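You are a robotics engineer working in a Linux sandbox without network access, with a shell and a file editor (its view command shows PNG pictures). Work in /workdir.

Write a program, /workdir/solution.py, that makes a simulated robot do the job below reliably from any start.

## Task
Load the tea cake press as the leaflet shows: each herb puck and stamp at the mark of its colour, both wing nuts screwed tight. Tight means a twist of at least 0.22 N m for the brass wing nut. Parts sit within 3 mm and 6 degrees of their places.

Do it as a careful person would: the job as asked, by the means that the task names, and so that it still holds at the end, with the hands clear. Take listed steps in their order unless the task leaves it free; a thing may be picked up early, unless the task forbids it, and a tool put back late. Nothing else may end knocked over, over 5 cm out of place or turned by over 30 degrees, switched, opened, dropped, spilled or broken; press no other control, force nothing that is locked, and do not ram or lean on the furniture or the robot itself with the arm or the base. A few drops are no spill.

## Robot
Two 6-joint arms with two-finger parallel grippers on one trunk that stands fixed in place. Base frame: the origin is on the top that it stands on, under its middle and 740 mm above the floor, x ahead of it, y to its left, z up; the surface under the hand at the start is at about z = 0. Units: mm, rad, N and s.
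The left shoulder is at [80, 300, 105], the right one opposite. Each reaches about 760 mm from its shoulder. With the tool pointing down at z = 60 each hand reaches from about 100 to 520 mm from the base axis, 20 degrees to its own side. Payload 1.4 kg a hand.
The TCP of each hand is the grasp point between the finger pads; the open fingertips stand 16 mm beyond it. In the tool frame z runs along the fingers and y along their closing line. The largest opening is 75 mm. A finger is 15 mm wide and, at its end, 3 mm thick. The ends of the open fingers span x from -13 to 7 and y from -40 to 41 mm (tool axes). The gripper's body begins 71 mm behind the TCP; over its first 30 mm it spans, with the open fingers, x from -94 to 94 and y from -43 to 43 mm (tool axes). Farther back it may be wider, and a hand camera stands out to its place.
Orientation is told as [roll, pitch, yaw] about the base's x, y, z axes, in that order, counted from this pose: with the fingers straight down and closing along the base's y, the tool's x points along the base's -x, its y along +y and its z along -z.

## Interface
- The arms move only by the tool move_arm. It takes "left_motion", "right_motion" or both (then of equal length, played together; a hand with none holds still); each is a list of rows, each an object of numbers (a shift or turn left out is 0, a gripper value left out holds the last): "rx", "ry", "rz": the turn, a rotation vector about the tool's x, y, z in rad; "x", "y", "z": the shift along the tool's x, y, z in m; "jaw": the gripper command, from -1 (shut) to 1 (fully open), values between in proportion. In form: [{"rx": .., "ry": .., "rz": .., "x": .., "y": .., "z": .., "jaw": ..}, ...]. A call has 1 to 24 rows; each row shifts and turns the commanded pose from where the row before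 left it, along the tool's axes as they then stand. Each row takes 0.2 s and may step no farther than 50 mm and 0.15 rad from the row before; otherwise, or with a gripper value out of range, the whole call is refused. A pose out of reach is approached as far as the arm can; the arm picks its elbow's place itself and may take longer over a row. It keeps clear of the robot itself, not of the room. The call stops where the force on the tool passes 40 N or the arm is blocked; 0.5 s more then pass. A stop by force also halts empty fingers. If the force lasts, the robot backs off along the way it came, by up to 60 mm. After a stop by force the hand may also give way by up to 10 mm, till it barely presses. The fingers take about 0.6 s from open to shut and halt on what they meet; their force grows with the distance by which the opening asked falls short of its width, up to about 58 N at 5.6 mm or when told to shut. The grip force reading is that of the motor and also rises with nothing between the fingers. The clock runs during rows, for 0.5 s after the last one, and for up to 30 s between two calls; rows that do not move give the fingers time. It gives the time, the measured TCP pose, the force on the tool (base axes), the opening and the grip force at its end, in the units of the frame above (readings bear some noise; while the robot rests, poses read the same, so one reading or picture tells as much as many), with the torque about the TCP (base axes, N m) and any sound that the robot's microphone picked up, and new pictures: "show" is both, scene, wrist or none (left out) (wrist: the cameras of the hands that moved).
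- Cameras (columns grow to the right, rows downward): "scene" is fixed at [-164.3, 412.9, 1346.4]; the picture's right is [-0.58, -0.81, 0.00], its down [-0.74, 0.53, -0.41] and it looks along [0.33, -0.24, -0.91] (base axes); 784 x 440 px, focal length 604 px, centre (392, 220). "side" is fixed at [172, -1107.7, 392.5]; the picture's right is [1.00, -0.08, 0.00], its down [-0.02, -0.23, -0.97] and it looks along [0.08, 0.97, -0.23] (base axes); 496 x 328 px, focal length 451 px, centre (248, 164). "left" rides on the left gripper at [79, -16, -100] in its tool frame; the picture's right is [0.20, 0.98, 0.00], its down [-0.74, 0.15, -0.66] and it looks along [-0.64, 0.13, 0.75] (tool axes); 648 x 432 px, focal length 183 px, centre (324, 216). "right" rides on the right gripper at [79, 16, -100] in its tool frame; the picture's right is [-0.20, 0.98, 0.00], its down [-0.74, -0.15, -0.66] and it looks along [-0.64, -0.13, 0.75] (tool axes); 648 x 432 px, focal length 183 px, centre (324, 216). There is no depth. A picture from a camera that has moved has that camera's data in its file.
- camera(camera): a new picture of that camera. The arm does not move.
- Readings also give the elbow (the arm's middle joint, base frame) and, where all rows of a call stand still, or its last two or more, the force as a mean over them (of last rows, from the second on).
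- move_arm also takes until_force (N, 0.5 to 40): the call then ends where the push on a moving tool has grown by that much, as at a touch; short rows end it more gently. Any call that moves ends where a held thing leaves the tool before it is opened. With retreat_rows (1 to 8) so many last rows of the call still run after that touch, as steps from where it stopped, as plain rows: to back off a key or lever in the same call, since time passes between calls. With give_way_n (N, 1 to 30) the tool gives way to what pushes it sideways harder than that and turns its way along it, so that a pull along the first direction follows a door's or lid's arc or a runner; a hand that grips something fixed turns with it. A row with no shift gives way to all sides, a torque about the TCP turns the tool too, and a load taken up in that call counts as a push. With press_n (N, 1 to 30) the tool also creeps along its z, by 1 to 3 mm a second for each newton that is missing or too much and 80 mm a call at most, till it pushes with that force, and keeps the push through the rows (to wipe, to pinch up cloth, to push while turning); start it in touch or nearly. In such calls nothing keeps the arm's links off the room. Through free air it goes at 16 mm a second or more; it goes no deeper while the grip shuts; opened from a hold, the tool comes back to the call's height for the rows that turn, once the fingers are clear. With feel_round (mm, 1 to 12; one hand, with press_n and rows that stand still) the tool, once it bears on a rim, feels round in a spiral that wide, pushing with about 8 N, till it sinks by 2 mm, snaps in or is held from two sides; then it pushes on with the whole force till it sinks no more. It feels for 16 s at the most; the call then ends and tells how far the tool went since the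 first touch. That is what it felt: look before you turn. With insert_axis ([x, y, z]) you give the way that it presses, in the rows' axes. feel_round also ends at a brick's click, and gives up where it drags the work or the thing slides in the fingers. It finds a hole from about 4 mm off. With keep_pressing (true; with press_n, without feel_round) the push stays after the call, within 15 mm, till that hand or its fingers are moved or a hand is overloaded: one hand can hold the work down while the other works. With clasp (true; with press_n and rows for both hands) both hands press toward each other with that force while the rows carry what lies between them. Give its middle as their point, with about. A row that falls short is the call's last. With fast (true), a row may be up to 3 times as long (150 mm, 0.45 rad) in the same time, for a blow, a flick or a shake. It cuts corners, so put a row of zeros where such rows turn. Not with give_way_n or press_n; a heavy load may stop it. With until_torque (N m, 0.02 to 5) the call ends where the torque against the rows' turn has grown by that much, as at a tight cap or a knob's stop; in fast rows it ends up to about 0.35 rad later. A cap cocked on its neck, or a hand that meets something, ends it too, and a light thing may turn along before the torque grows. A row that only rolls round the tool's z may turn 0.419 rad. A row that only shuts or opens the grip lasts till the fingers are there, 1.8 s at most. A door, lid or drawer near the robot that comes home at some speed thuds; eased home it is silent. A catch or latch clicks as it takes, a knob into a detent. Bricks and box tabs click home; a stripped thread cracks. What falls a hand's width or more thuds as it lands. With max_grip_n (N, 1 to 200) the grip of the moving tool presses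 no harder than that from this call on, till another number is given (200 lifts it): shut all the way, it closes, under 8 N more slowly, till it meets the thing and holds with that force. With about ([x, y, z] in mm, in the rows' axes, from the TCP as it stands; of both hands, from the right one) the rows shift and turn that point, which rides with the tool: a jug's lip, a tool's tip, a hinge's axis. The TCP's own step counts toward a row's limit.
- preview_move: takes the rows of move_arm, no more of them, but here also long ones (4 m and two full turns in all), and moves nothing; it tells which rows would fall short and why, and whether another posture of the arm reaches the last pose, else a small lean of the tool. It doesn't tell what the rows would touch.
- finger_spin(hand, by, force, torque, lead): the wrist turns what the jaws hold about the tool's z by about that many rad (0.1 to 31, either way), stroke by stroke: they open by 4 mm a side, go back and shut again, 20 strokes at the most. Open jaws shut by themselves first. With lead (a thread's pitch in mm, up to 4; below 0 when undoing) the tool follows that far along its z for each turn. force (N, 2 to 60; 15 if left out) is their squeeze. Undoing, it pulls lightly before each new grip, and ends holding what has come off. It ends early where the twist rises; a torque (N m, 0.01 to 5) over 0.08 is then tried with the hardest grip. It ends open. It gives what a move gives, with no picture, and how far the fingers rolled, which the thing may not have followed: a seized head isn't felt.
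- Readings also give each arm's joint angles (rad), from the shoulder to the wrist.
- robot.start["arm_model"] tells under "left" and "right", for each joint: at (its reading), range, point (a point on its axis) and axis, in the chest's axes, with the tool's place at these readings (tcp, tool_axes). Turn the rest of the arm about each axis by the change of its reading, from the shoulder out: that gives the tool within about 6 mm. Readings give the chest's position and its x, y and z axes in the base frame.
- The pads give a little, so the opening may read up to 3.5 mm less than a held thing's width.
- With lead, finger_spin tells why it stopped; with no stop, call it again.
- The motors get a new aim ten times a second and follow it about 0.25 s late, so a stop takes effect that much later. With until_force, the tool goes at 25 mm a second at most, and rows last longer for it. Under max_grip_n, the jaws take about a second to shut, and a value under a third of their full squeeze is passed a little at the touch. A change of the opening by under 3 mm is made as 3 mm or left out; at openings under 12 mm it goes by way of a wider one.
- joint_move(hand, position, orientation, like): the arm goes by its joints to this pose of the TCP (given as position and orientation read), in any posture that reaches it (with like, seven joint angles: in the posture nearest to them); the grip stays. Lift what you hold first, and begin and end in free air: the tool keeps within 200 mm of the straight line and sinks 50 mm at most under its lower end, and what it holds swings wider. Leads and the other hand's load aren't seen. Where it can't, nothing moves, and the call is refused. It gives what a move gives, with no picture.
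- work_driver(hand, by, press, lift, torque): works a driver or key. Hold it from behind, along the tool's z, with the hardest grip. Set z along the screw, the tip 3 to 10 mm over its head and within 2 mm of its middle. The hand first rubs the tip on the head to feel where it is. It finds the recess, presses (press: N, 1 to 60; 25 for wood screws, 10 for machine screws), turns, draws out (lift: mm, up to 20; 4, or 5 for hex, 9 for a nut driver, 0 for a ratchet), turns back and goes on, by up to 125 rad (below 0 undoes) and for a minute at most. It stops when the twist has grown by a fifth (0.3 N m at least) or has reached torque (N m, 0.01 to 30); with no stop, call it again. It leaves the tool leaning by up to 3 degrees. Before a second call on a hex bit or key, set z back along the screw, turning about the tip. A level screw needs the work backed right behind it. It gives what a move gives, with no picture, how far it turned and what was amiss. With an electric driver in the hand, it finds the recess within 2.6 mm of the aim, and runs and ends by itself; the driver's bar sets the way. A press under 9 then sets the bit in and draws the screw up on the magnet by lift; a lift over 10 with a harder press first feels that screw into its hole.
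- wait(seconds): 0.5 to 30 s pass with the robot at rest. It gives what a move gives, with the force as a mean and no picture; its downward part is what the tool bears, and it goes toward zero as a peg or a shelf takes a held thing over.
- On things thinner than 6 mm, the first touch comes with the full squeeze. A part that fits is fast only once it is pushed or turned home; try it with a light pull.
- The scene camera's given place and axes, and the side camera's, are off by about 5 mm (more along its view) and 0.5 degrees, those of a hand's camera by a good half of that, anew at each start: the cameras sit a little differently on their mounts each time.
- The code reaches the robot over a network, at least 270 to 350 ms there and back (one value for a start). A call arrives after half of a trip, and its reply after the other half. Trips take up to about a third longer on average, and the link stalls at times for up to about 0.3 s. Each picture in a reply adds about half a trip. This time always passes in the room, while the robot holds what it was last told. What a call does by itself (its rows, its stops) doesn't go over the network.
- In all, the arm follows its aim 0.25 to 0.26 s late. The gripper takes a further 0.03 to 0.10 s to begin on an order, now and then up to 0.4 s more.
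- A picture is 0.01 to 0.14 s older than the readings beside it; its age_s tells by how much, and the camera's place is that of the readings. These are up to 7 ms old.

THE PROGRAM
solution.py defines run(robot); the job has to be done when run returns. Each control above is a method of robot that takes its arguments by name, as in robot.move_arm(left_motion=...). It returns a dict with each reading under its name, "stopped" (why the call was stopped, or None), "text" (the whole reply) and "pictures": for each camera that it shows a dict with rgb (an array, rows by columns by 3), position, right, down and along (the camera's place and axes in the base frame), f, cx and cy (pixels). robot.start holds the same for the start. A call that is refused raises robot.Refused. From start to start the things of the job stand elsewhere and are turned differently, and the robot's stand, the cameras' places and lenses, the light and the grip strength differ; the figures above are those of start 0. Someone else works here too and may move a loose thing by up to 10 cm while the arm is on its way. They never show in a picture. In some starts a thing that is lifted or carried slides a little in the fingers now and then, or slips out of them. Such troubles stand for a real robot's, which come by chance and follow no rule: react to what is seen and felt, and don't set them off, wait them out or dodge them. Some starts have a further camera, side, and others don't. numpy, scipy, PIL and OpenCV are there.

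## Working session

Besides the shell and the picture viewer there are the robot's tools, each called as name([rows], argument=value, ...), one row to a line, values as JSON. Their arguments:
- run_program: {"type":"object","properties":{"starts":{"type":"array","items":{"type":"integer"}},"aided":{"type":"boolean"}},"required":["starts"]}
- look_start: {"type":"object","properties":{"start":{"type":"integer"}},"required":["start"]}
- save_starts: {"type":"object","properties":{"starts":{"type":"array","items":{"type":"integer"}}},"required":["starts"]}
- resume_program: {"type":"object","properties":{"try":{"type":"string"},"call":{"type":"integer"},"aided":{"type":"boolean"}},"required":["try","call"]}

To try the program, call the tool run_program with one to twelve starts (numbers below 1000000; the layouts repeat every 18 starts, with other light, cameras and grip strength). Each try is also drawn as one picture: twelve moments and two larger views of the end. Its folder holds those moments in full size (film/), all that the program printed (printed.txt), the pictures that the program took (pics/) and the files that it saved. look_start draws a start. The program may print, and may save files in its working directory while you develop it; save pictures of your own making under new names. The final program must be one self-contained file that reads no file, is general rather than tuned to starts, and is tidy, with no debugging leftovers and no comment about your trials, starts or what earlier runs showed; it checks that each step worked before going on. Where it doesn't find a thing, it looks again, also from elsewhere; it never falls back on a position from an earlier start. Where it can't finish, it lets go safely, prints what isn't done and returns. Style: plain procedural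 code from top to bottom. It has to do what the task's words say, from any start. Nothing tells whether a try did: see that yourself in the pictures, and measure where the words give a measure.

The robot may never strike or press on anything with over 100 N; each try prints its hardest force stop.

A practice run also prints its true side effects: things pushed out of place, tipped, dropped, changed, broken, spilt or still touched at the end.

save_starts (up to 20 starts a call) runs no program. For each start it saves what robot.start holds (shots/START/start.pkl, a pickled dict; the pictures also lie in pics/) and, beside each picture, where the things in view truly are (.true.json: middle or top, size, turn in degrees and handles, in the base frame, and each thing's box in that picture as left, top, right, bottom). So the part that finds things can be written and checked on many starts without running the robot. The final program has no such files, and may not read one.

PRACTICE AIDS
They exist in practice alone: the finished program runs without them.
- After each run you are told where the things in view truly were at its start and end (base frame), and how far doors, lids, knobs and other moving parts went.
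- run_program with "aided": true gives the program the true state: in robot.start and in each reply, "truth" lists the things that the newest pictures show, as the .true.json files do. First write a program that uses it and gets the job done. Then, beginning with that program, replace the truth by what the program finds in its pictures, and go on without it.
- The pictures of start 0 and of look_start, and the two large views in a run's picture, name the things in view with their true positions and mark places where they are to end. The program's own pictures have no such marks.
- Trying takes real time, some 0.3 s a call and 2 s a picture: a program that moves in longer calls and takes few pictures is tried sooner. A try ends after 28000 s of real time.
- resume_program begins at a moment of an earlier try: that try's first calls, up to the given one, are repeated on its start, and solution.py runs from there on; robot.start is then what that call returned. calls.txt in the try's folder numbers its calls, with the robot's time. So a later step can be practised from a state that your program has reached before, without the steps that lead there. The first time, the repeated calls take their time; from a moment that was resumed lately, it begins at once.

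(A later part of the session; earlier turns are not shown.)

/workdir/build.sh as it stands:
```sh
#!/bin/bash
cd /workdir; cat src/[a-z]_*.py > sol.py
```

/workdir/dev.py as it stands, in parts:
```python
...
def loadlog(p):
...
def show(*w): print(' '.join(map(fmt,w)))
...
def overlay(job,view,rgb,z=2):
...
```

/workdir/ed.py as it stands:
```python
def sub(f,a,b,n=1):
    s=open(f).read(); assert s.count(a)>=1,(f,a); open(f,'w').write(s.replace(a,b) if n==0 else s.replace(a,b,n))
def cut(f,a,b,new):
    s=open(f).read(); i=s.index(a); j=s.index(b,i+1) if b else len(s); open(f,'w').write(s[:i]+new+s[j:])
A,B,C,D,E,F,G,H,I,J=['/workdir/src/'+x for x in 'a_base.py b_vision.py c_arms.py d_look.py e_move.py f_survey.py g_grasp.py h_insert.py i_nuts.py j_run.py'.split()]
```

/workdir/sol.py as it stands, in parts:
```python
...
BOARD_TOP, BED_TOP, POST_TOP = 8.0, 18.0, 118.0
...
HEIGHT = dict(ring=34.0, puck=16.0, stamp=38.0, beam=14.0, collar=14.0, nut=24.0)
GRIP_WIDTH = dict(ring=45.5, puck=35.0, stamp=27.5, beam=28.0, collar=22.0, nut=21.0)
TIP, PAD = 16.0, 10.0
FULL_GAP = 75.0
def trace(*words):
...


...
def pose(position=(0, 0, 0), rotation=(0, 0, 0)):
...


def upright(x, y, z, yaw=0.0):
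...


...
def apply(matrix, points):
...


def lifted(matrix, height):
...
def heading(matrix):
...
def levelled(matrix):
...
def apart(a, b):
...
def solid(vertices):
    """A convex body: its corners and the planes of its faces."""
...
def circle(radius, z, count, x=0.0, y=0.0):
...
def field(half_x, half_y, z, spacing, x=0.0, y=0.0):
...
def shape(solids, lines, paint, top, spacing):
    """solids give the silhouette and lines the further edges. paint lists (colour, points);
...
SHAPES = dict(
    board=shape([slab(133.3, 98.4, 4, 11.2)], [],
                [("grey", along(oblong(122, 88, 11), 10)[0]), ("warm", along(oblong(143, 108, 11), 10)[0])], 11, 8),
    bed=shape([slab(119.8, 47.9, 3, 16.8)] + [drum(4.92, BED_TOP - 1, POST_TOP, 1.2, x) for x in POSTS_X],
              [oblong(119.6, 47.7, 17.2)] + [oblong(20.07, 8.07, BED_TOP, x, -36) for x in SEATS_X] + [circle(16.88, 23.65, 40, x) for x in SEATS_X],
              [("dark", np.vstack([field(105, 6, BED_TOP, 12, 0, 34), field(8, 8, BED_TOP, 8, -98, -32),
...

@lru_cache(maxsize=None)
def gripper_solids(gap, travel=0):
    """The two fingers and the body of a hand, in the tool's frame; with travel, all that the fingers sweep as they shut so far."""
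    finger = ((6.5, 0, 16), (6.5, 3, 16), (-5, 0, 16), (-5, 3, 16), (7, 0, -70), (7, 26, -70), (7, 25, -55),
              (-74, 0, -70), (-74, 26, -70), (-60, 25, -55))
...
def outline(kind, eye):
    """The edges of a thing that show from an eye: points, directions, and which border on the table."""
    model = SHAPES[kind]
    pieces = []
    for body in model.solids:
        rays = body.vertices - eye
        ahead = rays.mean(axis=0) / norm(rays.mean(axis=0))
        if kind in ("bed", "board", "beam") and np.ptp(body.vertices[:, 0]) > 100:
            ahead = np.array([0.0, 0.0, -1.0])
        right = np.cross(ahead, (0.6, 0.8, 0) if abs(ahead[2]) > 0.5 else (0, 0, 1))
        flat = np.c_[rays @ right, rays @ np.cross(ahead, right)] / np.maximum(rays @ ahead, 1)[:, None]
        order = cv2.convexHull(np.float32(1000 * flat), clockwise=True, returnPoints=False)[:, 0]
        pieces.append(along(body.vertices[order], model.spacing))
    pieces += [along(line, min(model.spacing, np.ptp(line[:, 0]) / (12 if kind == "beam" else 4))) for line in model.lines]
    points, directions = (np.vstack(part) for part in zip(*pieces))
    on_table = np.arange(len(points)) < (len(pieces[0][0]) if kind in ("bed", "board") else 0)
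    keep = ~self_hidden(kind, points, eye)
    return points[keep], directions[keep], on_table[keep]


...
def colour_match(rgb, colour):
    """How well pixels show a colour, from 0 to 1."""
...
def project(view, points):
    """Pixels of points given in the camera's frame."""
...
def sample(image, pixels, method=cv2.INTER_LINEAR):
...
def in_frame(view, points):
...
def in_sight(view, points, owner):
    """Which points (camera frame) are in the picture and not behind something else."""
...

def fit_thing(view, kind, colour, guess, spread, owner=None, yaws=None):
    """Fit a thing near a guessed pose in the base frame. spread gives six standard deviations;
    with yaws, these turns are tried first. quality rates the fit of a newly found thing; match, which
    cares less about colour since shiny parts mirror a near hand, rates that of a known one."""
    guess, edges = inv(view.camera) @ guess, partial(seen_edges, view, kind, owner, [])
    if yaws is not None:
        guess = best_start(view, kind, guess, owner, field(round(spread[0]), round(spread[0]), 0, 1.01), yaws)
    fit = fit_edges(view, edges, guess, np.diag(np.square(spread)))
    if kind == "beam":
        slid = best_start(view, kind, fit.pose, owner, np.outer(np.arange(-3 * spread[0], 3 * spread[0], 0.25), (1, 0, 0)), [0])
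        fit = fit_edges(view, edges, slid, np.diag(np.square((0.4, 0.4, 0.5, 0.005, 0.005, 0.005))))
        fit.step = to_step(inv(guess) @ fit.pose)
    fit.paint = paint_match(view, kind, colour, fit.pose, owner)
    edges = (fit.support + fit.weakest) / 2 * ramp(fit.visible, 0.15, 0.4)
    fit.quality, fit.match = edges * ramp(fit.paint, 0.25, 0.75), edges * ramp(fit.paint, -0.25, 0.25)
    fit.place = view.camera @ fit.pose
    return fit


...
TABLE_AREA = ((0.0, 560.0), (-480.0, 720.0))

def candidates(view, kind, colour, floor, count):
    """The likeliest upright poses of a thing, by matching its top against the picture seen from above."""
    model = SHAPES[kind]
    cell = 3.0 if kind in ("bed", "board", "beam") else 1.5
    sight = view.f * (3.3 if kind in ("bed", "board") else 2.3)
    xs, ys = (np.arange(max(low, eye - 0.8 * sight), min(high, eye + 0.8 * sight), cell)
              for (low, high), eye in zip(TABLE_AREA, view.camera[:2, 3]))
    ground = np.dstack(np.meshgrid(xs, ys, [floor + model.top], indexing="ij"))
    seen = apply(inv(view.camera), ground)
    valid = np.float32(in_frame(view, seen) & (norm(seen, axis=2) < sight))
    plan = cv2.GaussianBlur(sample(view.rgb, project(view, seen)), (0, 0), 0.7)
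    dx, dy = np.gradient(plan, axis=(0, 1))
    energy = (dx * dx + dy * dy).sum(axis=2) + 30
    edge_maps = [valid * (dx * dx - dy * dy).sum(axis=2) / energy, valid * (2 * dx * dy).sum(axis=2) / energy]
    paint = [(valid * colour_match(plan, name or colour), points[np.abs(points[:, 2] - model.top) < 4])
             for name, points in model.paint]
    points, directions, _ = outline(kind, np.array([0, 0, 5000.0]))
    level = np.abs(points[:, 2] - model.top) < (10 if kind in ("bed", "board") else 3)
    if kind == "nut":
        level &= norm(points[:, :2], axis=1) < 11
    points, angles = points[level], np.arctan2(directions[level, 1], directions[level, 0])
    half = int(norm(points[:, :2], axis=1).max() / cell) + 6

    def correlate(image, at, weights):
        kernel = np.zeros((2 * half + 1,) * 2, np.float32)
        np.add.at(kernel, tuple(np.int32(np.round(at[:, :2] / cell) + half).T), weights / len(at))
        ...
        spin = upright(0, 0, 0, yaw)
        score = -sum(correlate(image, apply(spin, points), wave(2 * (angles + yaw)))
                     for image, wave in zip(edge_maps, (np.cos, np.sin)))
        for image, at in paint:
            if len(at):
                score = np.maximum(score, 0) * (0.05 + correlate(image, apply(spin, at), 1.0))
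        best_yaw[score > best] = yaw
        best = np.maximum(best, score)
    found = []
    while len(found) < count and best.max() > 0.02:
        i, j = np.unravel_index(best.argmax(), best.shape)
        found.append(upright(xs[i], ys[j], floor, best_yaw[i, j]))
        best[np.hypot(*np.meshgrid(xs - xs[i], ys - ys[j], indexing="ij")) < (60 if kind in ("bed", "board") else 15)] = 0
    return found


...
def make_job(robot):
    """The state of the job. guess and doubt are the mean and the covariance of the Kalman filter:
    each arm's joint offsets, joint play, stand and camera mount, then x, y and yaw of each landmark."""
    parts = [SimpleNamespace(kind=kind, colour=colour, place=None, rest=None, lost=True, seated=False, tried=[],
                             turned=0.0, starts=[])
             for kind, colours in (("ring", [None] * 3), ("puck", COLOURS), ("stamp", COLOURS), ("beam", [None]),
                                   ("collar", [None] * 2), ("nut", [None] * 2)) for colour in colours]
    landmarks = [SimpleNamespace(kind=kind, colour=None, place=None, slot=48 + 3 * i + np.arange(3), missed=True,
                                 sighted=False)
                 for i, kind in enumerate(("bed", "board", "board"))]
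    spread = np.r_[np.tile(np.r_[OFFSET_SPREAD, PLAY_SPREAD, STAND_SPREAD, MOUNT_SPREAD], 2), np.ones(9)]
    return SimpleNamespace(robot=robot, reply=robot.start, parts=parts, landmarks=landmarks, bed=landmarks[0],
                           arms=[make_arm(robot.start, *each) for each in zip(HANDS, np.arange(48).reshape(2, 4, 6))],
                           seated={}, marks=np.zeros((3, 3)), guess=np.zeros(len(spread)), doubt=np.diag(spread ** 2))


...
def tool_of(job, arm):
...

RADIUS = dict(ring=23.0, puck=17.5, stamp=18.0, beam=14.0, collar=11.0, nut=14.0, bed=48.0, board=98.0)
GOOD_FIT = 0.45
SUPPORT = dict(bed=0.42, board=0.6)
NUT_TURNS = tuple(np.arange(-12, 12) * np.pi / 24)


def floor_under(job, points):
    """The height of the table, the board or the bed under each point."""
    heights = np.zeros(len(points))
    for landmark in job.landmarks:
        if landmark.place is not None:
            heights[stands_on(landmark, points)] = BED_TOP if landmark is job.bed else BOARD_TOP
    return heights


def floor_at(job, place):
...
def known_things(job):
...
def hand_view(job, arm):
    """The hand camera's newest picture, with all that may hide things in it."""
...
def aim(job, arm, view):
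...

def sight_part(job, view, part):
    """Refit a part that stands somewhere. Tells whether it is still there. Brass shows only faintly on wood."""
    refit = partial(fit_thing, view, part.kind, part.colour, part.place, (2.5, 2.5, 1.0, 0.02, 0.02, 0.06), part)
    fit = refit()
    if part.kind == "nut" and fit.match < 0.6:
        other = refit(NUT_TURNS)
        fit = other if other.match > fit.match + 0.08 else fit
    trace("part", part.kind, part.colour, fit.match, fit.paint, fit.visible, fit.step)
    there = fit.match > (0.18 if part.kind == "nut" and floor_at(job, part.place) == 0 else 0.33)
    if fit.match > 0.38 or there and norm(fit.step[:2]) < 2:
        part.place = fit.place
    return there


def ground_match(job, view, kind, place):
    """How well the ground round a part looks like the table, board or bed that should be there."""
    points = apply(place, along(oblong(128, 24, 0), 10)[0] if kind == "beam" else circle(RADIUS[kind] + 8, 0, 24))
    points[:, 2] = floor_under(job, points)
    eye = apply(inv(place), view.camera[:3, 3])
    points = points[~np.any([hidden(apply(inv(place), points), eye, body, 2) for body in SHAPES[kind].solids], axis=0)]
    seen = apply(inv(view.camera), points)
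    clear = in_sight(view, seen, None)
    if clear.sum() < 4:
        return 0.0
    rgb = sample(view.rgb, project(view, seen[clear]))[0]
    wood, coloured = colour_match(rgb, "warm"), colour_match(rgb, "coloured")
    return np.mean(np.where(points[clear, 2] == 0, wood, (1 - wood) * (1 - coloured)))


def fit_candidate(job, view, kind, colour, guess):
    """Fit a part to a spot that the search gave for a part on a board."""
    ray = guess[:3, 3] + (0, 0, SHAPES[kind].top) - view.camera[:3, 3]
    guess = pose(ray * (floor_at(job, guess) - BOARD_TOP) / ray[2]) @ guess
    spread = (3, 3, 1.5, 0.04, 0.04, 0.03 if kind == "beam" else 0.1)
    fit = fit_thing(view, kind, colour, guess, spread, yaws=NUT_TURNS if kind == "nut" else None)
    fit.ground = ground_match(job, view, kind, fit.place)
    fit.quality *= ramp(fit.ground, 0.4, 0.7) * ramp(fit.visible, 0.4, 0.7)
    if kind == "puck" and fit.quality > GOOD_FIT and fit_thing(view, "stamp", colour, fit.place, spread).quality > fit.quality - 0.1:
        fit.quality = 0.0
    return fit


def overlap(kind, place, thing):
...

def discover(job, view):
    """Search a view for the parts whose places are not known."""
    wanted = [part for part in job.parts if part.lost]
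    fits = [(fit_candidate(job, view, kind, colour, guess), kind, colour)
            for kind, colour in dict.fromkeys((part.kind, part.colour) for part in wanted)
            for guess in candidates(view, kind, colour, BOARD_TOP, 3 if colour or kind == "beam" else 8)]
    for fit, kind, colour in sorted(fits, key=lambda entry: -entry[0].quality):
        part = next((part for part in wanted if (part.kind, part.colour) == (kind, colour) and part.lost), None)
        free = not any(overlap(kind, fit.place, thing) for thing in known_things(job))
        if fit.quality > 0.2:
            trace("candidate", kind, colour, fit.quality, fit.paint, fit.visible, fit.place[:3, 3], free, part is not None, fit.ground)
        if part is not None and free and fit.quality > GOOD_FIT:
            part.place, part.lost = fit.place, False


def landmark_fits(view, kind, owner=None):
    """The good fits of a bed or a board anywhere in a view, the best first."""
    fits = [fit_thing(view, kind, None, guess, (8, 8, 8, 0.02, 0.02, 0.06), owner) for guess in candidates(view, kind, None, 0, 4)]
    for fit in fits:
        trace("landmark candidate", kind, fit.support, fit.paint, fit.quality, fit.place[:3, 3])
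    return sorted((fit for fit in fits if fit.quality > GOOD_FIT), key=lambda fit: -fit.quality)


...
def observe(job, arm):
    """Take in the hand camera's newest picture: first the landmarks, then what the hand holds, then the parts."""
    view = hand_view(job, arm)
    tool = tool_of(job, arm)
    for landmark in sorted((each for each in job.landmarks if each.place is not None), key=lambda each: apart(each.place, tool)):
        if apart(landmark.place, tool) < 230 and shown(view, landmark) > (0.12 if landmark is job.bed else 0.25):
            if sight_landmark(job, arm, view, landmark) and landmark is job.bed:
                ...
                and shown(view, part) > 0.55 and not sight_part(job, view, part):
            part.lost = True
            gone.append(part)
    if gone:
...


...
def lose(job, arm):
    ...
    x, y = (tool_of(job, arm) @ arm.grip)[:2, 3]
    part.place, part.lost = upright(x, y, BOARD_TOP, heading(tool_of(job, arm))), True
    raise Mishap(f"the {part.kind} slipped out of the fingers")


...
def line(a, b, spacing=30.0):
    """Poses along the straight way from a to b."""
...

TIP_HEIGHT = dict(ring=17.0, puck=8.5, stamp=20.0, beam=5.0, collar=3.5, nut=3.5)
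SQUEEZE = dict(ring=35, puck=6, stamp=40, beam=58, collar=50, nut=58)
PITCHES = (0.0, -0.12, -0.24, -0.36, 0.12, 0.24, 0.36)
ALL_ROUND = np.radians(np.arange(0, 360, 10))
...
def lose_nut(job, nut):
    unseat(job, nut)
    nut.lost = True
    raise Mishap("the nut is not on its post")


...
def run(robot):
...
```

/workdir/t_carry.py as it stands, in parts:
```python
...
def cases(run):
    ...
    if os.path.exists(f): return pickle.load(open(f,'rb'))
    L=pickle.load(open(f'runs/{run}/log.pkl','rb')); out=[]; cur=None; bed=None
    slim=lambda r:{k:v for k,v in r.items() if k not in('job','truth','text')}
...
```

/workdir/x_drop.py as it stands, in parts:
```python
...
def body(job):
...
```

```bash
cd /workdir && for r in 029_start0 030_start7; do grep -A30 DROPPED runs/$r/trace.txt | grep ">" | cut -c1-60; done; python t_view.py 029_start0 84 85 89 90
```

```text
86 > move_arm right 8  [271.5 -163.9 171.5] F [-0.4 -0.5 -2.
87 > move_arm right 5  [234.3 -94.6 176.1] F [-0.7 -2.3 -1.1
88 > move_arm right 9  [239.1 -237.2 173.4] F [1.2 0.1 1.0] 
89 > move_arm left 11  [271.2 427.5 170.7] F [-1.2 -0.9 -0.3
90 > move_arm left 5  [242.5 493.8 173.0] F [-1.1 -1.9 -0.9]
91 > move_arm left 9  [239.2 358.7 170.9] F [1.6 0.3 0.2] Mz
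44 > move_arm left 24  [298.0 403.8 166.3] F [0.1 0.4 -2.6] 
45 > move_arm left 11  [184.2 474.1 173.1] F [1.3 1.0 1.4] M
46 > move_arm right 21  [287.8 -61.3 173.9] F [-1.2 -1.8 -1.
47 > move_arm right 5  [240.1 -6.2 173.2] F [-0.1 -0.1 -0.2]
48 > move_arm right 7  [258.6 -137.4 169.9] F [0.9 1.0 1.2] 
49 > move_arm left 7  [274.0 475.3 172.9] F [-1.7 -0.2 -0.7]
50 > move_arm left 5  [241.0 544.5 175.4] F [-0.8 -2.0 -1.6]
51 > move_arm left 9  [242.1 401.4 173.5] F [0.0 -0.4 -0.7] Traceback (most recent call last):
  File "/workdir/t_view.py", line 8, in <module>
    arm=[a for a in job.arms if a.hand in r['pictures']][0]
        ~~~~~~~~~~~~~~~~~~~~~~~~~~~~~~~~~~~~~~~~~~~~~~~~^^^
IndexError: list index out of range
```

View /workdir/v/a.png

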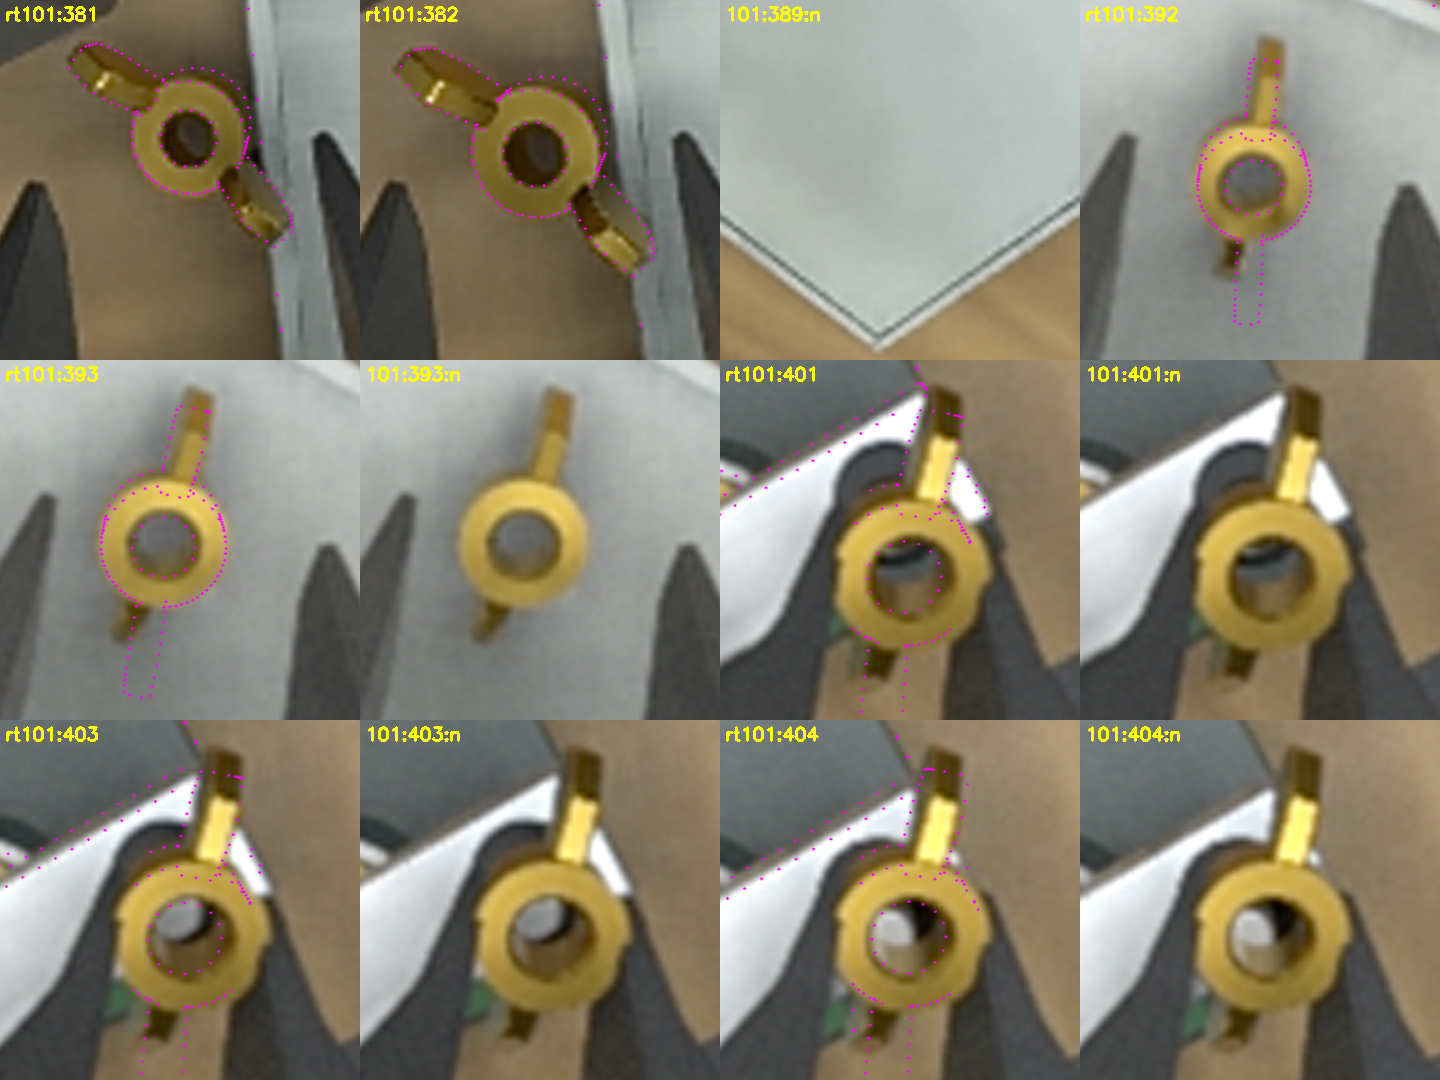

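```bash
cd /workdir && python t_view.py 029_start0 86 88 89 91
```

```text
(no output)
```

View /workdir/v/a.png

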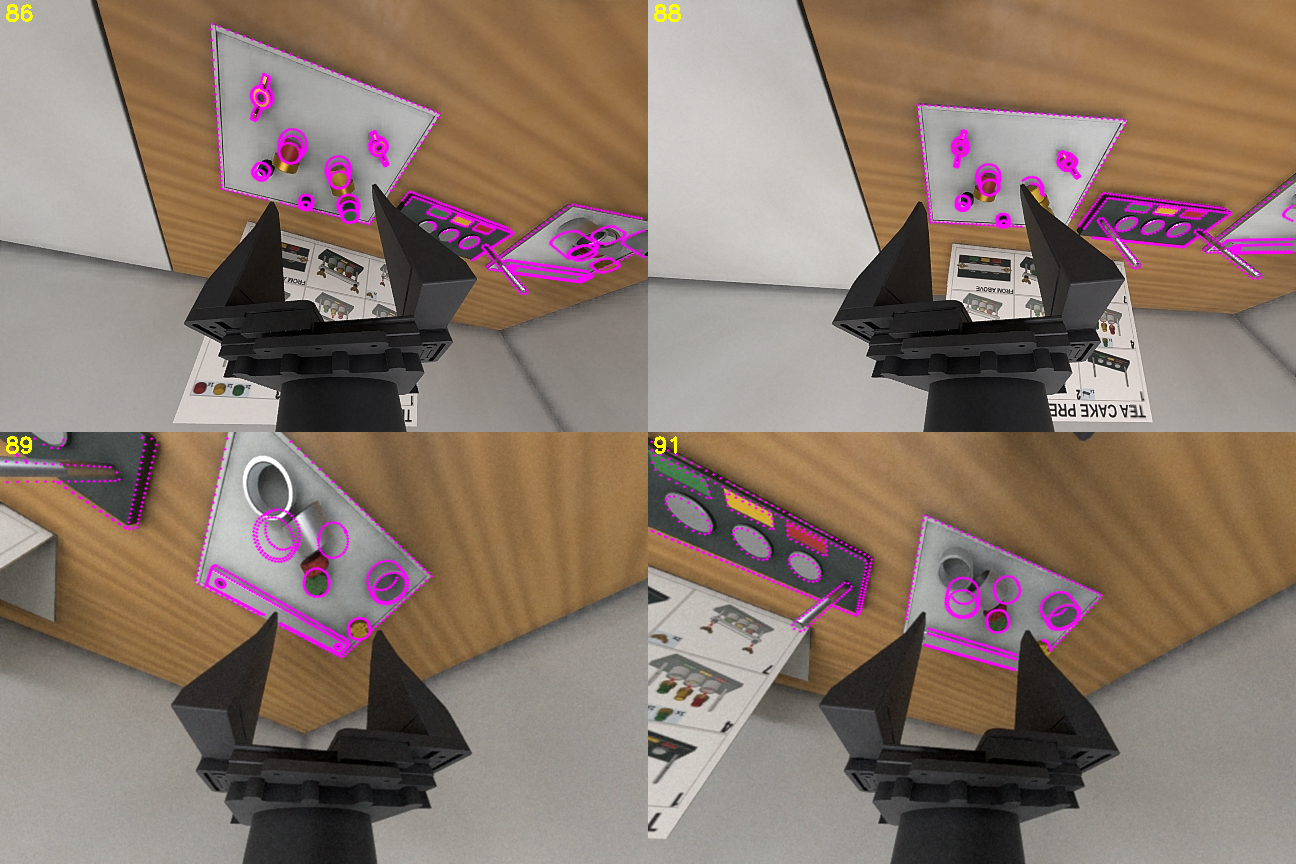

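```bash
cd /workdir && python - <<'P'
from ed import *
sub(A,'''GRIP_WIDTH = dict(ring=45.5, puck=35.0, stamp=27.5, beam=28.0, collar=22.0, nut=21.0)
''','''RADIUS = dict(ring=23.0, puck=17.5, stamp=18.0, beam=14.0, collar=11.0, nut=14.0, bed=48.0, board=98.0)
GRIP_WIDTH = dict(ring=45.5, puck=35.0, stamp=27.5, beam=28.0, collar=22.0, nut=21.0)
TIP_HEIGHT = dict(ring=17.0, puck=8.5, stamp=20.0, beam=5.0, collar=3.5, nut=3.5)
SQUEEZE = dict(ring=35, puck=6, stamp=40, beam=58, collar=50, nut=58)
ROUND = ("ring", "puck", "stamp", "collar")
''')
sub(D,'RADIUS = dict(ring=23.0, puck=17.5, stamp=18.0, beam=14.0, collar=11.0, nut=14.0, bed=48.0, board=98.0)\n','')
sub(G,'''TIP_HEIGHT = dict(ring=17.0, puck=8.5, stamp=20.0, beam=5.0, collar=3.5, nut=3.5)
SQUEEZE = dict(ring=35, puck=6, stamp=40, beam=58, collar=50, nut=58)
''','')
sub(A,'''

@lru_cache(maxsize=None)
def gripper_solids''','''

def fallen_forms(role, tilts, grip_level, grip_width, rims, paint):
    """Enter as kinds of their own the ways in which a part may lie, tilted about y by these degrees.
    Their origin is under the level at which they are gripped. rims and paint give circles as (radius, level)."""
    for degrees in tilts:
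        kind, tilt = f"{role} tilted by {degrees} degrees", pose(rotation=(0, np.radians(degrees), 0))
        tilt = tilt @ upright(0, 0, -grip_level, np.pi / 2)
        corners = apply(tilt, np.vstack([body.vertices for body in SHAPES[role].solids]))
        pads, tilt = -corners[:, 2].min(), lifted(tilt, -corners[:, 2].min())
        HEIGHT[kind], RADIUS[kind] = np.ptp(corners[:, 2]), np.ptp(corners[:, :2], axis=0).mean() / 2
        GRIP_WIDTH[kind], TIP_HEIGHT[kind], SQUEEZE[kind] = grip_width, max(pads - 6, 5.5), min(SQUEEZE[role], 40)
        SHAPES[kind] = shape([solid(apply(tilt, body.vertices)) for body in SHAPES[role].solids],
                             [apply(tilt, circle(*rim, 32)) for rim in rims],
                             [(colour, apply(tilt, np.vstack([circle(*each, 20) for each in circles]))) for colour, circles in paint],
                             HEIGHT[kind] / 2, SHAPES[role].spacing)
        yield kind


FALLEN = {role: list(fallen_forms(role, *details)) for role, *details in (
    ("ring", [90], 17, 45.5, list(product((19.75, 22.4), (0, 33.7))), [("grey", [(22.9, 8), (22.9, 26)])]),
    ("puck", [90], 8, 35, [(16.7, 0), (16.7, 16)], [(None, [(17.4, 8), (9, 0), (9, 16)])]),
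    ("stamp", [101, 180], 6.5, 36, [(17.87, 0), (17.87, 13), (12.8, 37.7)],
     [(None, [(13.7, 22), (13.7, 31), (8, 38)]), ("warm", [(18.1, 6.5), (12, 0)])]),
    ("beam", [], 0, 0, [], []),
    ("collar", [90], 7, 22, list(product((6.4, 11), (0, 14))), [("dark", [(11.1, 7), (8.8, 0), (8.8, 14)])]),
    ("nut", [90, 140, 180], 18, 47.5, list(product((5.27, 10.45), (0, 13.9))), [("yellow", [(10.6, 7), (8, 0), (8, 14)])]))}


@lru_cache(maxsize=None)
def gripper_solids''')
sub(A,'np.ptp(line[:, 0]) / (12','np.ptp(line, axis=0).max() / (12')
sub(B,'field(round(spread[0]), round(spread[0]), 0, 1.01), yaws)','field(*[round(spread[0] * reach)] * 2, 0, reach ** 0.4 + 0.01), yaws)')
sub(B,'def fit_thing(view, kind, colour, guess, spread, owner=None, yaws=None):','def fit_thing(view, kind, colour, guess, spread, owner=None, yaws=None, reach=1):')
sub(B,'with yaws, these turns are tried first.','with yaws, these turns are tried first, and shifts up to reach times the first of the six.\n   ')
cut(B,'def candidates(','    dx, dy = np.gradient','''def plan_view(view, height, cell, sight):
    """The picture laid on a level plane, as far as the camera's sight: (points, which of them show, their colours)."""
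    xs, ys = (np.arange(max(low, eye - 0.8 * sight), min(high, eye + 0.8 * sight), cell)
              for (low, high), eye in zip(TABLE_AREA, view.camera[:2, 3]))
    ground = np.dstack(np.meshgrid(xs, ys, [height], indexing="ij"))
    seen = apply(inv(view.camera), ground)
    valid = np.float32(in_frame(view, seen) & (norm(seen, axis=2) < sight))
    return ground, valid, cv2.GaussianBlur(sample(view.rgb, project(view, seen)), (0, 0), 0.7)


def peaks(ground, scores, count, distance):
    """The indices of the best scores that lie this far apart."""
    for _ in range(count):
        best = np.unravel_index(scores.argmax(), scores.shape)
        if scores[best] > 0.02:
            yield best
        scores = scores * (norm(ground - ground[best], axis=2) >= distance)


def blobs(view, kind, colour, floor, count):
    """The likeliest spots of a fallen part: where its colour and edges show and no known thing does."""
    ground, valid, plan = plan_view(view, floor + SHAPES[kind].top, 2.5, view.f * 2.0)
    valid[valid > 0] = in_sight(view, apply(inv(view.camera), ground[valid > 0]), None)
    valid = cv2.erode(valid, np.ones((3, 3)))
    slope = norm(np.concatenate(np.gradient(plan, axis=(0, 1)), axis=2), axis=2)
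    paint = colour_match(plan, SHAPES[kind].paint[0][0] or colour)
    edges, paint = (cv2.GaussianBlur(np.float32(valid * each), (0, 0), RADIUS[kind] / 4) for each in (slope / (slope + 12), paint))
    return [upright(*ground[best][:2], floor) for best in peaks(ground, edges * paint, count, 25)]


def candidates(view, kind, colour, floor, count):
    """The likeliest upright poses of a thing, by matching its top against the picture seen from above."""
    model, large = SHAPES[kind], kind in ("bed", "board")
    cell = 3.0 if large or kind == "beam" else 1.5
    ground, valid, plan = plan_view(view, floor + model.top, cell, view.f * (3.3 if large else 2.3))
''')
sub(B,'< (10 if kind in ("bed", "board") else 3)','< (10 if large else 3)')
cut(B,'    found = []\n',None,'''    return [upright(*ground[at][:2], floor, best_yaw[at]) for at in peaks(ground, best, count, 60 if large else 15)]
''')
sub(C,'SimpleNamespace(kind=kind, colour=colour, place=None,','SimpleNamespace(role=kind, kind=kind, colour=colour, place=None, upset=False,')
sub(D,'''def floor_under(''','''def forget(part):
    """Enter a part as lost from sight; from now on it may have fallen over."""
    part.kind, part.lost, part.upset = part.role, True, True


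def floor_under(''')
cut(D,'def sight_part','def ground_match','''def sight_part(job, view, part):
    """Refit a part that stands somewhere. Tells whether it is still there. Brass shows only faintly on wood."""
    refit = partial(fit_thing, view, part.kind, part.colour, part.place, (2.5, 2.5, 1.0, 0.02, 0.02, 0.06), part)
    fit = refit()
    if part.role == "nut" and fit.match < 0.6:
        other = refit(NUT_TURNS)
        fit = other if other.match > fit.match + 0.08 else fit
    trace("part", part.kind, part.colour, fit.match, fit.paint, fit.visible, fit.step)
    for kind in [part.role] + FALLEN[part.role] if part.upset and not part.seated and fit.match < 0.7 else ():
        other = fit_roughly(view, kind, part.colour, levelled(part.place), part)
        trace("form", kind, other.match)
        if other.match > max(fit.match + 0.1, 0.4):
            part.kind, fit = kind, other
    there = fit.match > (0.18 if part.kind == "nut" and floor_at(job, part.place) == 0 else 0.33)
    if fit.match > 0.38 or there and norm(fit.step[:2]) < 2:
        part.place = fit.place
    return there


def fit_roughly(view, kind, colour, guess, owner=None):
    """Fit a part that may lie in any turn within about a centimetre of a guess."""
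    yaws = [0.0] if kind in ROUND else np.radians(np.arange(0, 360, 12))
    return fit_thing(view, kind, colour, guess, (3, 3, 1.5, 0.06, 0.04, 0.1), owner, yaws, 4)


''')
sub(D,'''    fit = fit_thing(view, kind, colour, guess, spread, yaws=NUT_TURNS if kind == "nut" else None)
''','''    if "tilted" in kind:
        fit = fit_roughly(view, kind, colour, guess)
    else:
        fit = fit_thing(view, kind, colour, guess, spread, yaws=NUT_TURNS if kind == "nut" else None)
''')
cut(D,'def discover(','def landmark_fits','''def discover(job, view):
    """Search a view for the parts whose places are not known."""
    wanted, fits = [part for part in job.parts if part.lost], []
    for role, colour in dict.fromkeys((part.role, part.colour) for part in wanted):
        guesses = [(role, guess) for guess in candidates(view, role, colour, BOARD_TOP, 3 if colour or role == "beam" else 8)]
        if any(part.upset and (part.role, part.colour) == (role, colour) for part in wanted):
            guesses += [(kind, guess) for kind in FALLEN[role] for guess in blobs(view, kind, colour, BOARD_TOP, 3)]
        fits += [(fit_candidate(job, view, kind, colour, guess), role, kind, colour) for kind, guess in guesses]
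    for fit, role, kind, colour in sorted(fits, key=lambda entry: -entry[0].quality):
        part = next((part for part in wanted if (part.role, part.colour) == (role, colour) and part.lost), None)
        free = not any(overlap(kind, fit.place, thing) for thing in known_things(job))
        if fit.quality > 0.2:
            trace("candidate", kind, colour, fit.quality, fit.paint, fit.visible, fit.place[:3, 3], free, part is not None, fit.ground)
        if part is not None and free and fit.quality > GOOD_FIT:
            part.kind, part.place, part.lost = kind, fit.place, False


''')
sub(D,'''            part.lost = True
            gone.append''','''            forget(part)
            gone.append''')
sub(E,'''    part.place, part.lost = upright(x, y, BOARD_TOP, heading(tool_of(job, arm))), True
''','''    part.place = upright(x, y, BOARD_TOP, heading(tool_of(job, arm)))
    forget(part)
''')
sub(G,'        part.lost = True\n','        forget(part)\n')
sub(H,'    part.lost = True\n','    forget(part)\n')
sub(I,'    nut.lost = True\n','    forget(nut)\n')
P
./build.sh; cat > t_fall.py <<'P'
import sys,pickle,time,cv2,sol
from sol import *
from dev import *
def fix(job):
    for p in job.parts:
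        p.role=getattr(p,'role',p.kind); p.upset=getattr(p,'upset',p.lost)
tiles=[]; sol.trace=lambda *w: show('   ',*w) if w[0] in('candidate','form') or (w[0]=='part' and mode=='s') else None
for a in sys.argv[1:]:
    run,ns,*f=a.split(':'); mode=f[0] if f else 'd'
    L=loadlog(f'runs/{run}/log.pkl'); by={r['call'][0]:r for r in L}
    for n in map(int,ns.split(',')):
        r=by[n]; job=pickle.loads(by[n+1]['job']); job.reply=r; fix(job)
        arm=[a for a in job.arms if a.hand in r['pictures']][0]; v=hand_view(job,arm)
        print(run,n,[(t['name'],t['centre'],t['tilt']) for t in r.get('truth',[]) if t['tilt']>5 and 'leaf' not in t['name']])
        t0=time.time(); P=[p for p in job.parts if p.lost and p.place is not None]
        if mode=='d':
            for p in P: p.upset=True
            discover(job,v)
        else:
            P=[p for p in job.parts if not p.lost and not p.seated and apart(p.place,tool_of(job,arm))<(30 if mode=='s' else 130)]
            for p in P: p.upset=True; sight_part(job,v,p)
        print('  ->',[(p.kind,p.colour,p.lost,p.place[:3,3].round()) for p in P],'%.1f s'%(time.time()-t0))
        for p in job.parts:
            if p.lost: p.place=None
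        aim(job,arm,v); im=overlay(job,v,np.uint8(np.clip(r['pictures'][arm.hand]['rgb']*1.2,0,255)),3)[:720,480:1440]; im=cv2.resize(im,(480,360),interpolation=cv2.INTER_AREA); cv2.putText(im,f'{run[-3:]}:{n}',(5,20),0,.7,(0,255,255),2); tiles.append(im)
while len(tiles)%3: tiles.append(tiles[0]*0)
cv2.imwrite('v/a.png',np.vstack([np.hstack(tiles[i:i+3]) for i in range(0,len(tiles),3)]))
P
python t_fall.py 029_start0:86,88,89,90,91 030_start7:46,47,48 027_start101:392:s
```

```text
029_start0 86 [('hawthorn puck', [279.0, 421.0, 25.0], 90), ('red stamp', [306.0, -208.0, 25.0], 101), ('mould ring', [256.0, 391.0, 31.0], 90), ('yellow stamp', [316.0, -126.0, 25.0], 101), ('black collar', [341.0, -235.0, 15.0], 180)]
    candidate collar None 0.75 1.00 1.00 [341.9 -233.0 7.1] True True 0.74
    candidate stamp tilted by 101 degrees yellow 0.63 0.81 1.00 [327.7 -116.3 4.5] True True 1.00
    candidate stamp tilted by 101 degrees red 0.60 0.79 1.00 [319.9 -207.7 5.2] True True 1.00
    candidate collar tilted by 90 degrees None 0.37 0.93 1.00 [338.6 -231.8 7.2] False False 0.65
    candidate puck tilted by 90 degrees red 0.32 0.65 1.00 [308.3 -212.5 6.8] False True 0.67
    candidate stamp tilted by 101 degrees yellow 0.31 0.84 1.00 [310.1 -127.2 6.9] False False 1.00
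    candidate collar tilted by 90 degrees None 0.26 1.00 0.75 [377.0 -162.6 8.6] False False 1.00
    candidate ring None 0.20 0.80 1.00 [296.9 -132.5 7.7] True True 1.00
  -> [('ring', None, True, array([289., 370.,   8.])), ('puck', 'red', True, array([250., 420.,   8.])), ('stamp tilted by 101 degrees', 'red', False, array([ 320., -208.,    5.])), ('stamp tilted by 101 degrees', 'yellow', False, array([ 328., -116.,    4.])), ('collar', None, False, array([ 342., -233.,    7.]))] 6.7 s
029_start0 88 [('hawthorn puck', [279.0, 421.0, 25.0], 90), ('red stamp', [306.0, -208.0, 25.0], 101), ('mould ring', [256.0, 391.0, 31.0], 90), ('yellow stamp', [316.0, -126.0, 25.0], 101), ('black collar', [341.0, -235.0, 15.0], 180)]
    candidate collar None 0.83 1.00 1.00 [341.4 -232.8 7.0] True True 0.78
    candidate stamp tilted by 101 degrees red 0.66 0.75 1.00 [319.2 -207.5 5.5] True True 1.00
    candidate collar tilted by 90 degrees None 0.65 0.93 1.00 [337.8 -233.0 6.8] False False 0.71
    candidate puck tilted by 90 degrees red 0.38 0.70 1.00 [292.6 -207.3 9.3] True True 1.00
    candidate collar tilted by 90 degrees None 0.29 1.00 1.00 [335.0 -229.9 8.5] False False 0.68
    candidate puck red 0.26 0.71 1.00 [303.0 -198.4 8.1] False True 0.94
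    candidate puck red 0.26 0.70 1.00 [302.0 -199.7 9.2] False True 0.94
    candidate puck tilted by 90 degrees red 0.26 0.64 1.00 [311.1 -202.2 8.8] False True 0.75
    candidate puck tilted by 90 degrees red 0.20 0.76 1.00 [315.3 -206.2 8.5] False True 0.54
  -> [('ring', None, True, array([289., 370.,   8.])), ('puck', 'red', True, array([250., 420.,   8.])), ('stamp tilted by 101 degrees', 'red', False, array([ 319., -207.,    6.])), ('stamp', 'yellow', True, array([ 307., -132.,    8.])), ('collar', None, False, array([ 341., -233.,    7.]))] 6.4 s
029_start0 89 [('hawthorn puck', [279.0, 421.0, 25.0], 90), ('red stamp', [306.0, -208.0, 25.0], 101), ('mould ring', [256.0, 391.0, 31.0], 90), ('yellow stamp', [316.0, -126.0, 25.0], 101), ('black collar', [341.0, -235.0, 15.0], 180)]
    candidate ring None 0.85 1.00 1.00 [259.8 342.0 5.4] True True 1.00
    candidate ring tilted by 90 degrees None 0.53 1.00 1.00 [258.5 391.8 9.3] True True 1.00
    candidate puck tilted by 90 degrees red 0.52 0.83 1.00 [283.1 420.8 6.7] True True 1.00
    candidate collar tilted by 90 degrees None 0.37 0.97 1.00 [258.4 367.5 7.6] False True 1.00
    candidate ring tilted by 90 degrees None 0.35 0.85 1.00 [260.0 349.4 8.1] False False 1.00
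    candidate collar None 0.32 0.98 1.00 [261.5 348.6 8.8] False True 1.00
    candidate collar None 0.27 0.87 0.91 [380.4 239.9 17.8] True True 1.00
    candidate ring None 0.25 0.72 0.89 [300.1 529.0 7.3] False False 1.00
    candidate ring None 0.25 0.64 0.89 [290.6 430.2 8.2] False False 1.00
    candidate puck red 0.23 0.64 0.78 [285.5 424.0 8.1] False False 1.00
  -> [('ring', None, False, array([260., 342.,   5.])), ('puck tilted by 90 degrees', 'red', False, array([283., 421.,   7.])), ('stamp', 'red', True, array([ 294., -205.,    8.])), ('stamp', 'yellow', True, array([ 307., -133.,    8.])), ('collar', None, True, array([ 350., -240.,    8.]))] 6.1 s
029_start0 90 [('hawthorn puck', [279.0, 421.0, 25.0], 90), ('red stamp', [306.0, -208.0, 25.0], 101), ('mould ring', [256.0, 391.0, 31.0], 90), ('yellow stamp', [316.0, -126.0, 25.0], 101), ('black collar', [341.0, -235.0, 15.0], 180)]
    candidate puck tilted by 90 degrees red 0.66 0.81 1.00 [282.8 420.3 7.2] True True 1.00
    candidate puck tilted by 90 degrees red 0.64 0.77 1.00 [283.3 420.2 7.0] False False 1.00
    candidate ring tilted by 90 degrees None 0.62 1.00 0.81 [258.9 389.6 7.5] True True 1.00
    candidate collar tilted by 90 degrees None 0.47 0.80 1.00 [252.3 402.1 7.6] False True 1.00
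    candidate ring tilted by 90 degrees None 0.24 0.70 1.00 [262.7 407.9 8.5] False True 1.00
    candidate ring None 0.24 0.86 0.90 [304.9 532.2 8.1] False True 1.00
    candidate collar None 0.24 0.80 1.00 [257.8 419.2 8.7] True True 0.86
    candidate puck red 0.23 0.75 0.62 [290.0 427.3 8.2] False False 1.00
    candidate ring None 0.22 0.61 0.90 [289.3 435.2 8.4] False True 1.00
    candidate ring None 0.22 0.89 0.87 [372.6 354.7 8.2] False True 1.00
    candidate ring None 0.21 0.85 0.69 [247.1 392.3 8.6] False True 1.00
  -> [('ring tilted by 90 degrees', None, False, array([259., 390.,   8.])), ('puck tilted by 90 degrees', 'red', False, array([283., 420.,   7.])), ('stamp', 'red', True, array([ 294., -205.,    8.])), ('stamp', 'yellow', True, array([ 307., -133.,    8.])), ('collar', None, True, array([ 350., -240.,    8.]))] 6.5 s
029_start0 91 [('hawthorn puck', [279.0, 421.0, 25.0], 90), ('red stamp', [306.0, -208.0, 25.0], 101), ('mould ring', [256.0, 391.0, 31.0], 90), ('yellow stamp', [316.0, -126.0, 25.0], 101), ('black collar', [341.0, -235.0, 15.0], 180)]
    candidate ring None 0.68 1.00 1.00 [258.8 342.3 6.6] True True 1.00
    candidate ring tilted by 90 degrees None 0.36 0.95 1.00 [253.4 339.7 6.3] False True 1.00
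    candidate ring None 0.31 0.99 0.67 [225.0 482.3 7.9] False True 0.93
    candidate collar tilted by 90 degrees None 0.30 1.00 1.00 [253.9 373.1 7.4] True True 1.00
    candidate collar tilted by 90 degrees None 0.28 1.00 1.00 [253.7 373.0 7.4] True True 1.00
    candidate ring None 0.27 0.70 0.91 [284.6 428.0 7.8] False True 1.00
    candidate ring tilted by 90 degrees None 0.23 0.91 1.00 [240.3 337.8 7.4] False True 0.93
  -> [('ring', None, False, array([259., 342.,   7.])), ('puck', 'red', True, array([250., 419.,   8.])), ('stamp', 'red', True, array([ 294., -205.,    8.])), ('stamp', 'yellow', True, array([ 307., -133.,    8.])), ('collar', None, True, array([ 350., -240.,    8.]))] 8.3 s
030_start7 46 [('brass wing nut', [288.0, -83.0, 18.0], 90)]
    candidate collar None 0.92 1.00 0.93 [263.7 -221.7 -0.5] True True 0.97
    candidate collar None 0.83 1.00 1.00 [308.4 -60.8 6.5] True True 0.86
    candidate nut None 0.67 1.00 1.00 [297.4 -11.9 7.8] True True 1.00
    candidate nut tilted by 90 degrees None 0.60 0.88 1.00 [289.2 -80.2 8.4] True True 1.00
    candidate nut tilted by 180 degrees None 0.54 0.93 1.00 [295.6 -14.4 4.6] False False 1.00
    candidate collar tilted by 90 degrees None 0.40 1.00 1.00 [306.4 -61.5 7.4] False False 0.82
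    candidate collar tilted by 90 degrees None 0.35 0.76 0.88 [263.4 -222.5 -0.1] False False 0.99
    candidate nut tilted by 140 degrees None 0.24 0.68 1.00 [289.5 -8.7 8.8] False False 1.00
    candidate nut tilted by 140 degrees None 0.20 0.57 1.00 [292.8 -79.4 8.2] False False 1.00
  -> [('collar', None, False, array([ 264., -222.,   -1.])), ('nut', None, False, array([297., -12.,   8.])), ('nut tilted by 90 degrees', None, False, array([289., -80.,   8.]))] 5.6 s
030_start7 47 [('brass wing nut', [288.0, -83.0, 18.0], 90)]
    candidate collar None 0.87 1.00 1.00 [306.4 -60.2 6.8] True True 0.85
    candidate nut None 0.67 1.00 1.00 [295.5 -10.7 8.0] True True 1.00
    candidate nut tilted by 180 degrees None 0.60 0.95 1.00 [293.1 -12.1 4.4] False True 1.00
    candidate nut tilted by 90 degrees None 0.49 0.97 1.00 [287.1 -79.9 7.5] True True 1.00
    candidate collar tilted by 90 degrees None 0.38 1.00 1.00 [302.8 -60.5 7.2] False True 0.88
    candidate collar None 0.26 0.74 1.00 [281.4 -18.4 7.8] False True 1.00
    candidate nut None 0.22 0.95 0.98 [305.9 147.1 17.2] False False 1.00
    candidate nut None 0.21 0.93 0.98 [325.8 153.3 17.9] False False 1.00
  -> [('collar', None, False, array([306., -60.,   7.])), ('nut', None, False, array([295., -11.,   8.])), ('nut tilted by 90 degrees', None, False, array([287., -80.,   7.]))] 5.3 s
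030_start7 48 [('brass wing nut', [288.0, -83.0, 18.0], 90)]
    candidate collar None 0.92 1.00 1.00 [261.6 -220.0 -0.4] True True 1.00
    candidate collar None 0.79 1.00 1.00 [306.2 -59.7 7.1] True True 0.72
    candidate nut tilted by 90 degrees None 0.54 0.84 1.00 [287.8 -78.9 7.2] True True 1.00
    candidate collar tilted by 90 degrees None 0.38 0.94 1.00 [303.4 -62.1 7.7] False False 0.60
    candidate collar tilted by 90 degrees None 0.28 0.65 1.00 [261.6 -220.0 -0.4] False False 1.00
    candidate nut None 0.23 0.94 0.68 [360.9 -181.2 7.4] False True 1.00
    candidate collar tilted by 90 degrees None 0.23 1.00 1.00 [301.7 -61.9 8.7] False False 0.66
    candidate nut None 0.22 0.98 1.00 [282.9 -92.0 8.6] False True 1.00
    candidate nut None 0.21 0.73 1.00 [273.9 -83.4 8.7] False True 0.89
  -> [('collar', None, False, array([ 262., -220.,   -0.])), ('nut tilted by 90 degrees', None, False, array([288., -79.,   7.])), ('nut', None, True, array([289.,   1.,   8.]))] 4.6 s
027_start101 392 []
    part nut None 0.47 1.00 1.00 [0.1 0.2 1.1 | -0.5 0.7 -1.5]
    form nut 0.53
    form nut tilted by 90 degrees 0.08
    form nut tilted by 140 degrees 0.39
    form nut tilted by 180 degrees 0.65
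  -> [('nut tilted by 180 degrees', None, False, array([ 289., -154.,    9.]))] 1.2 s
```

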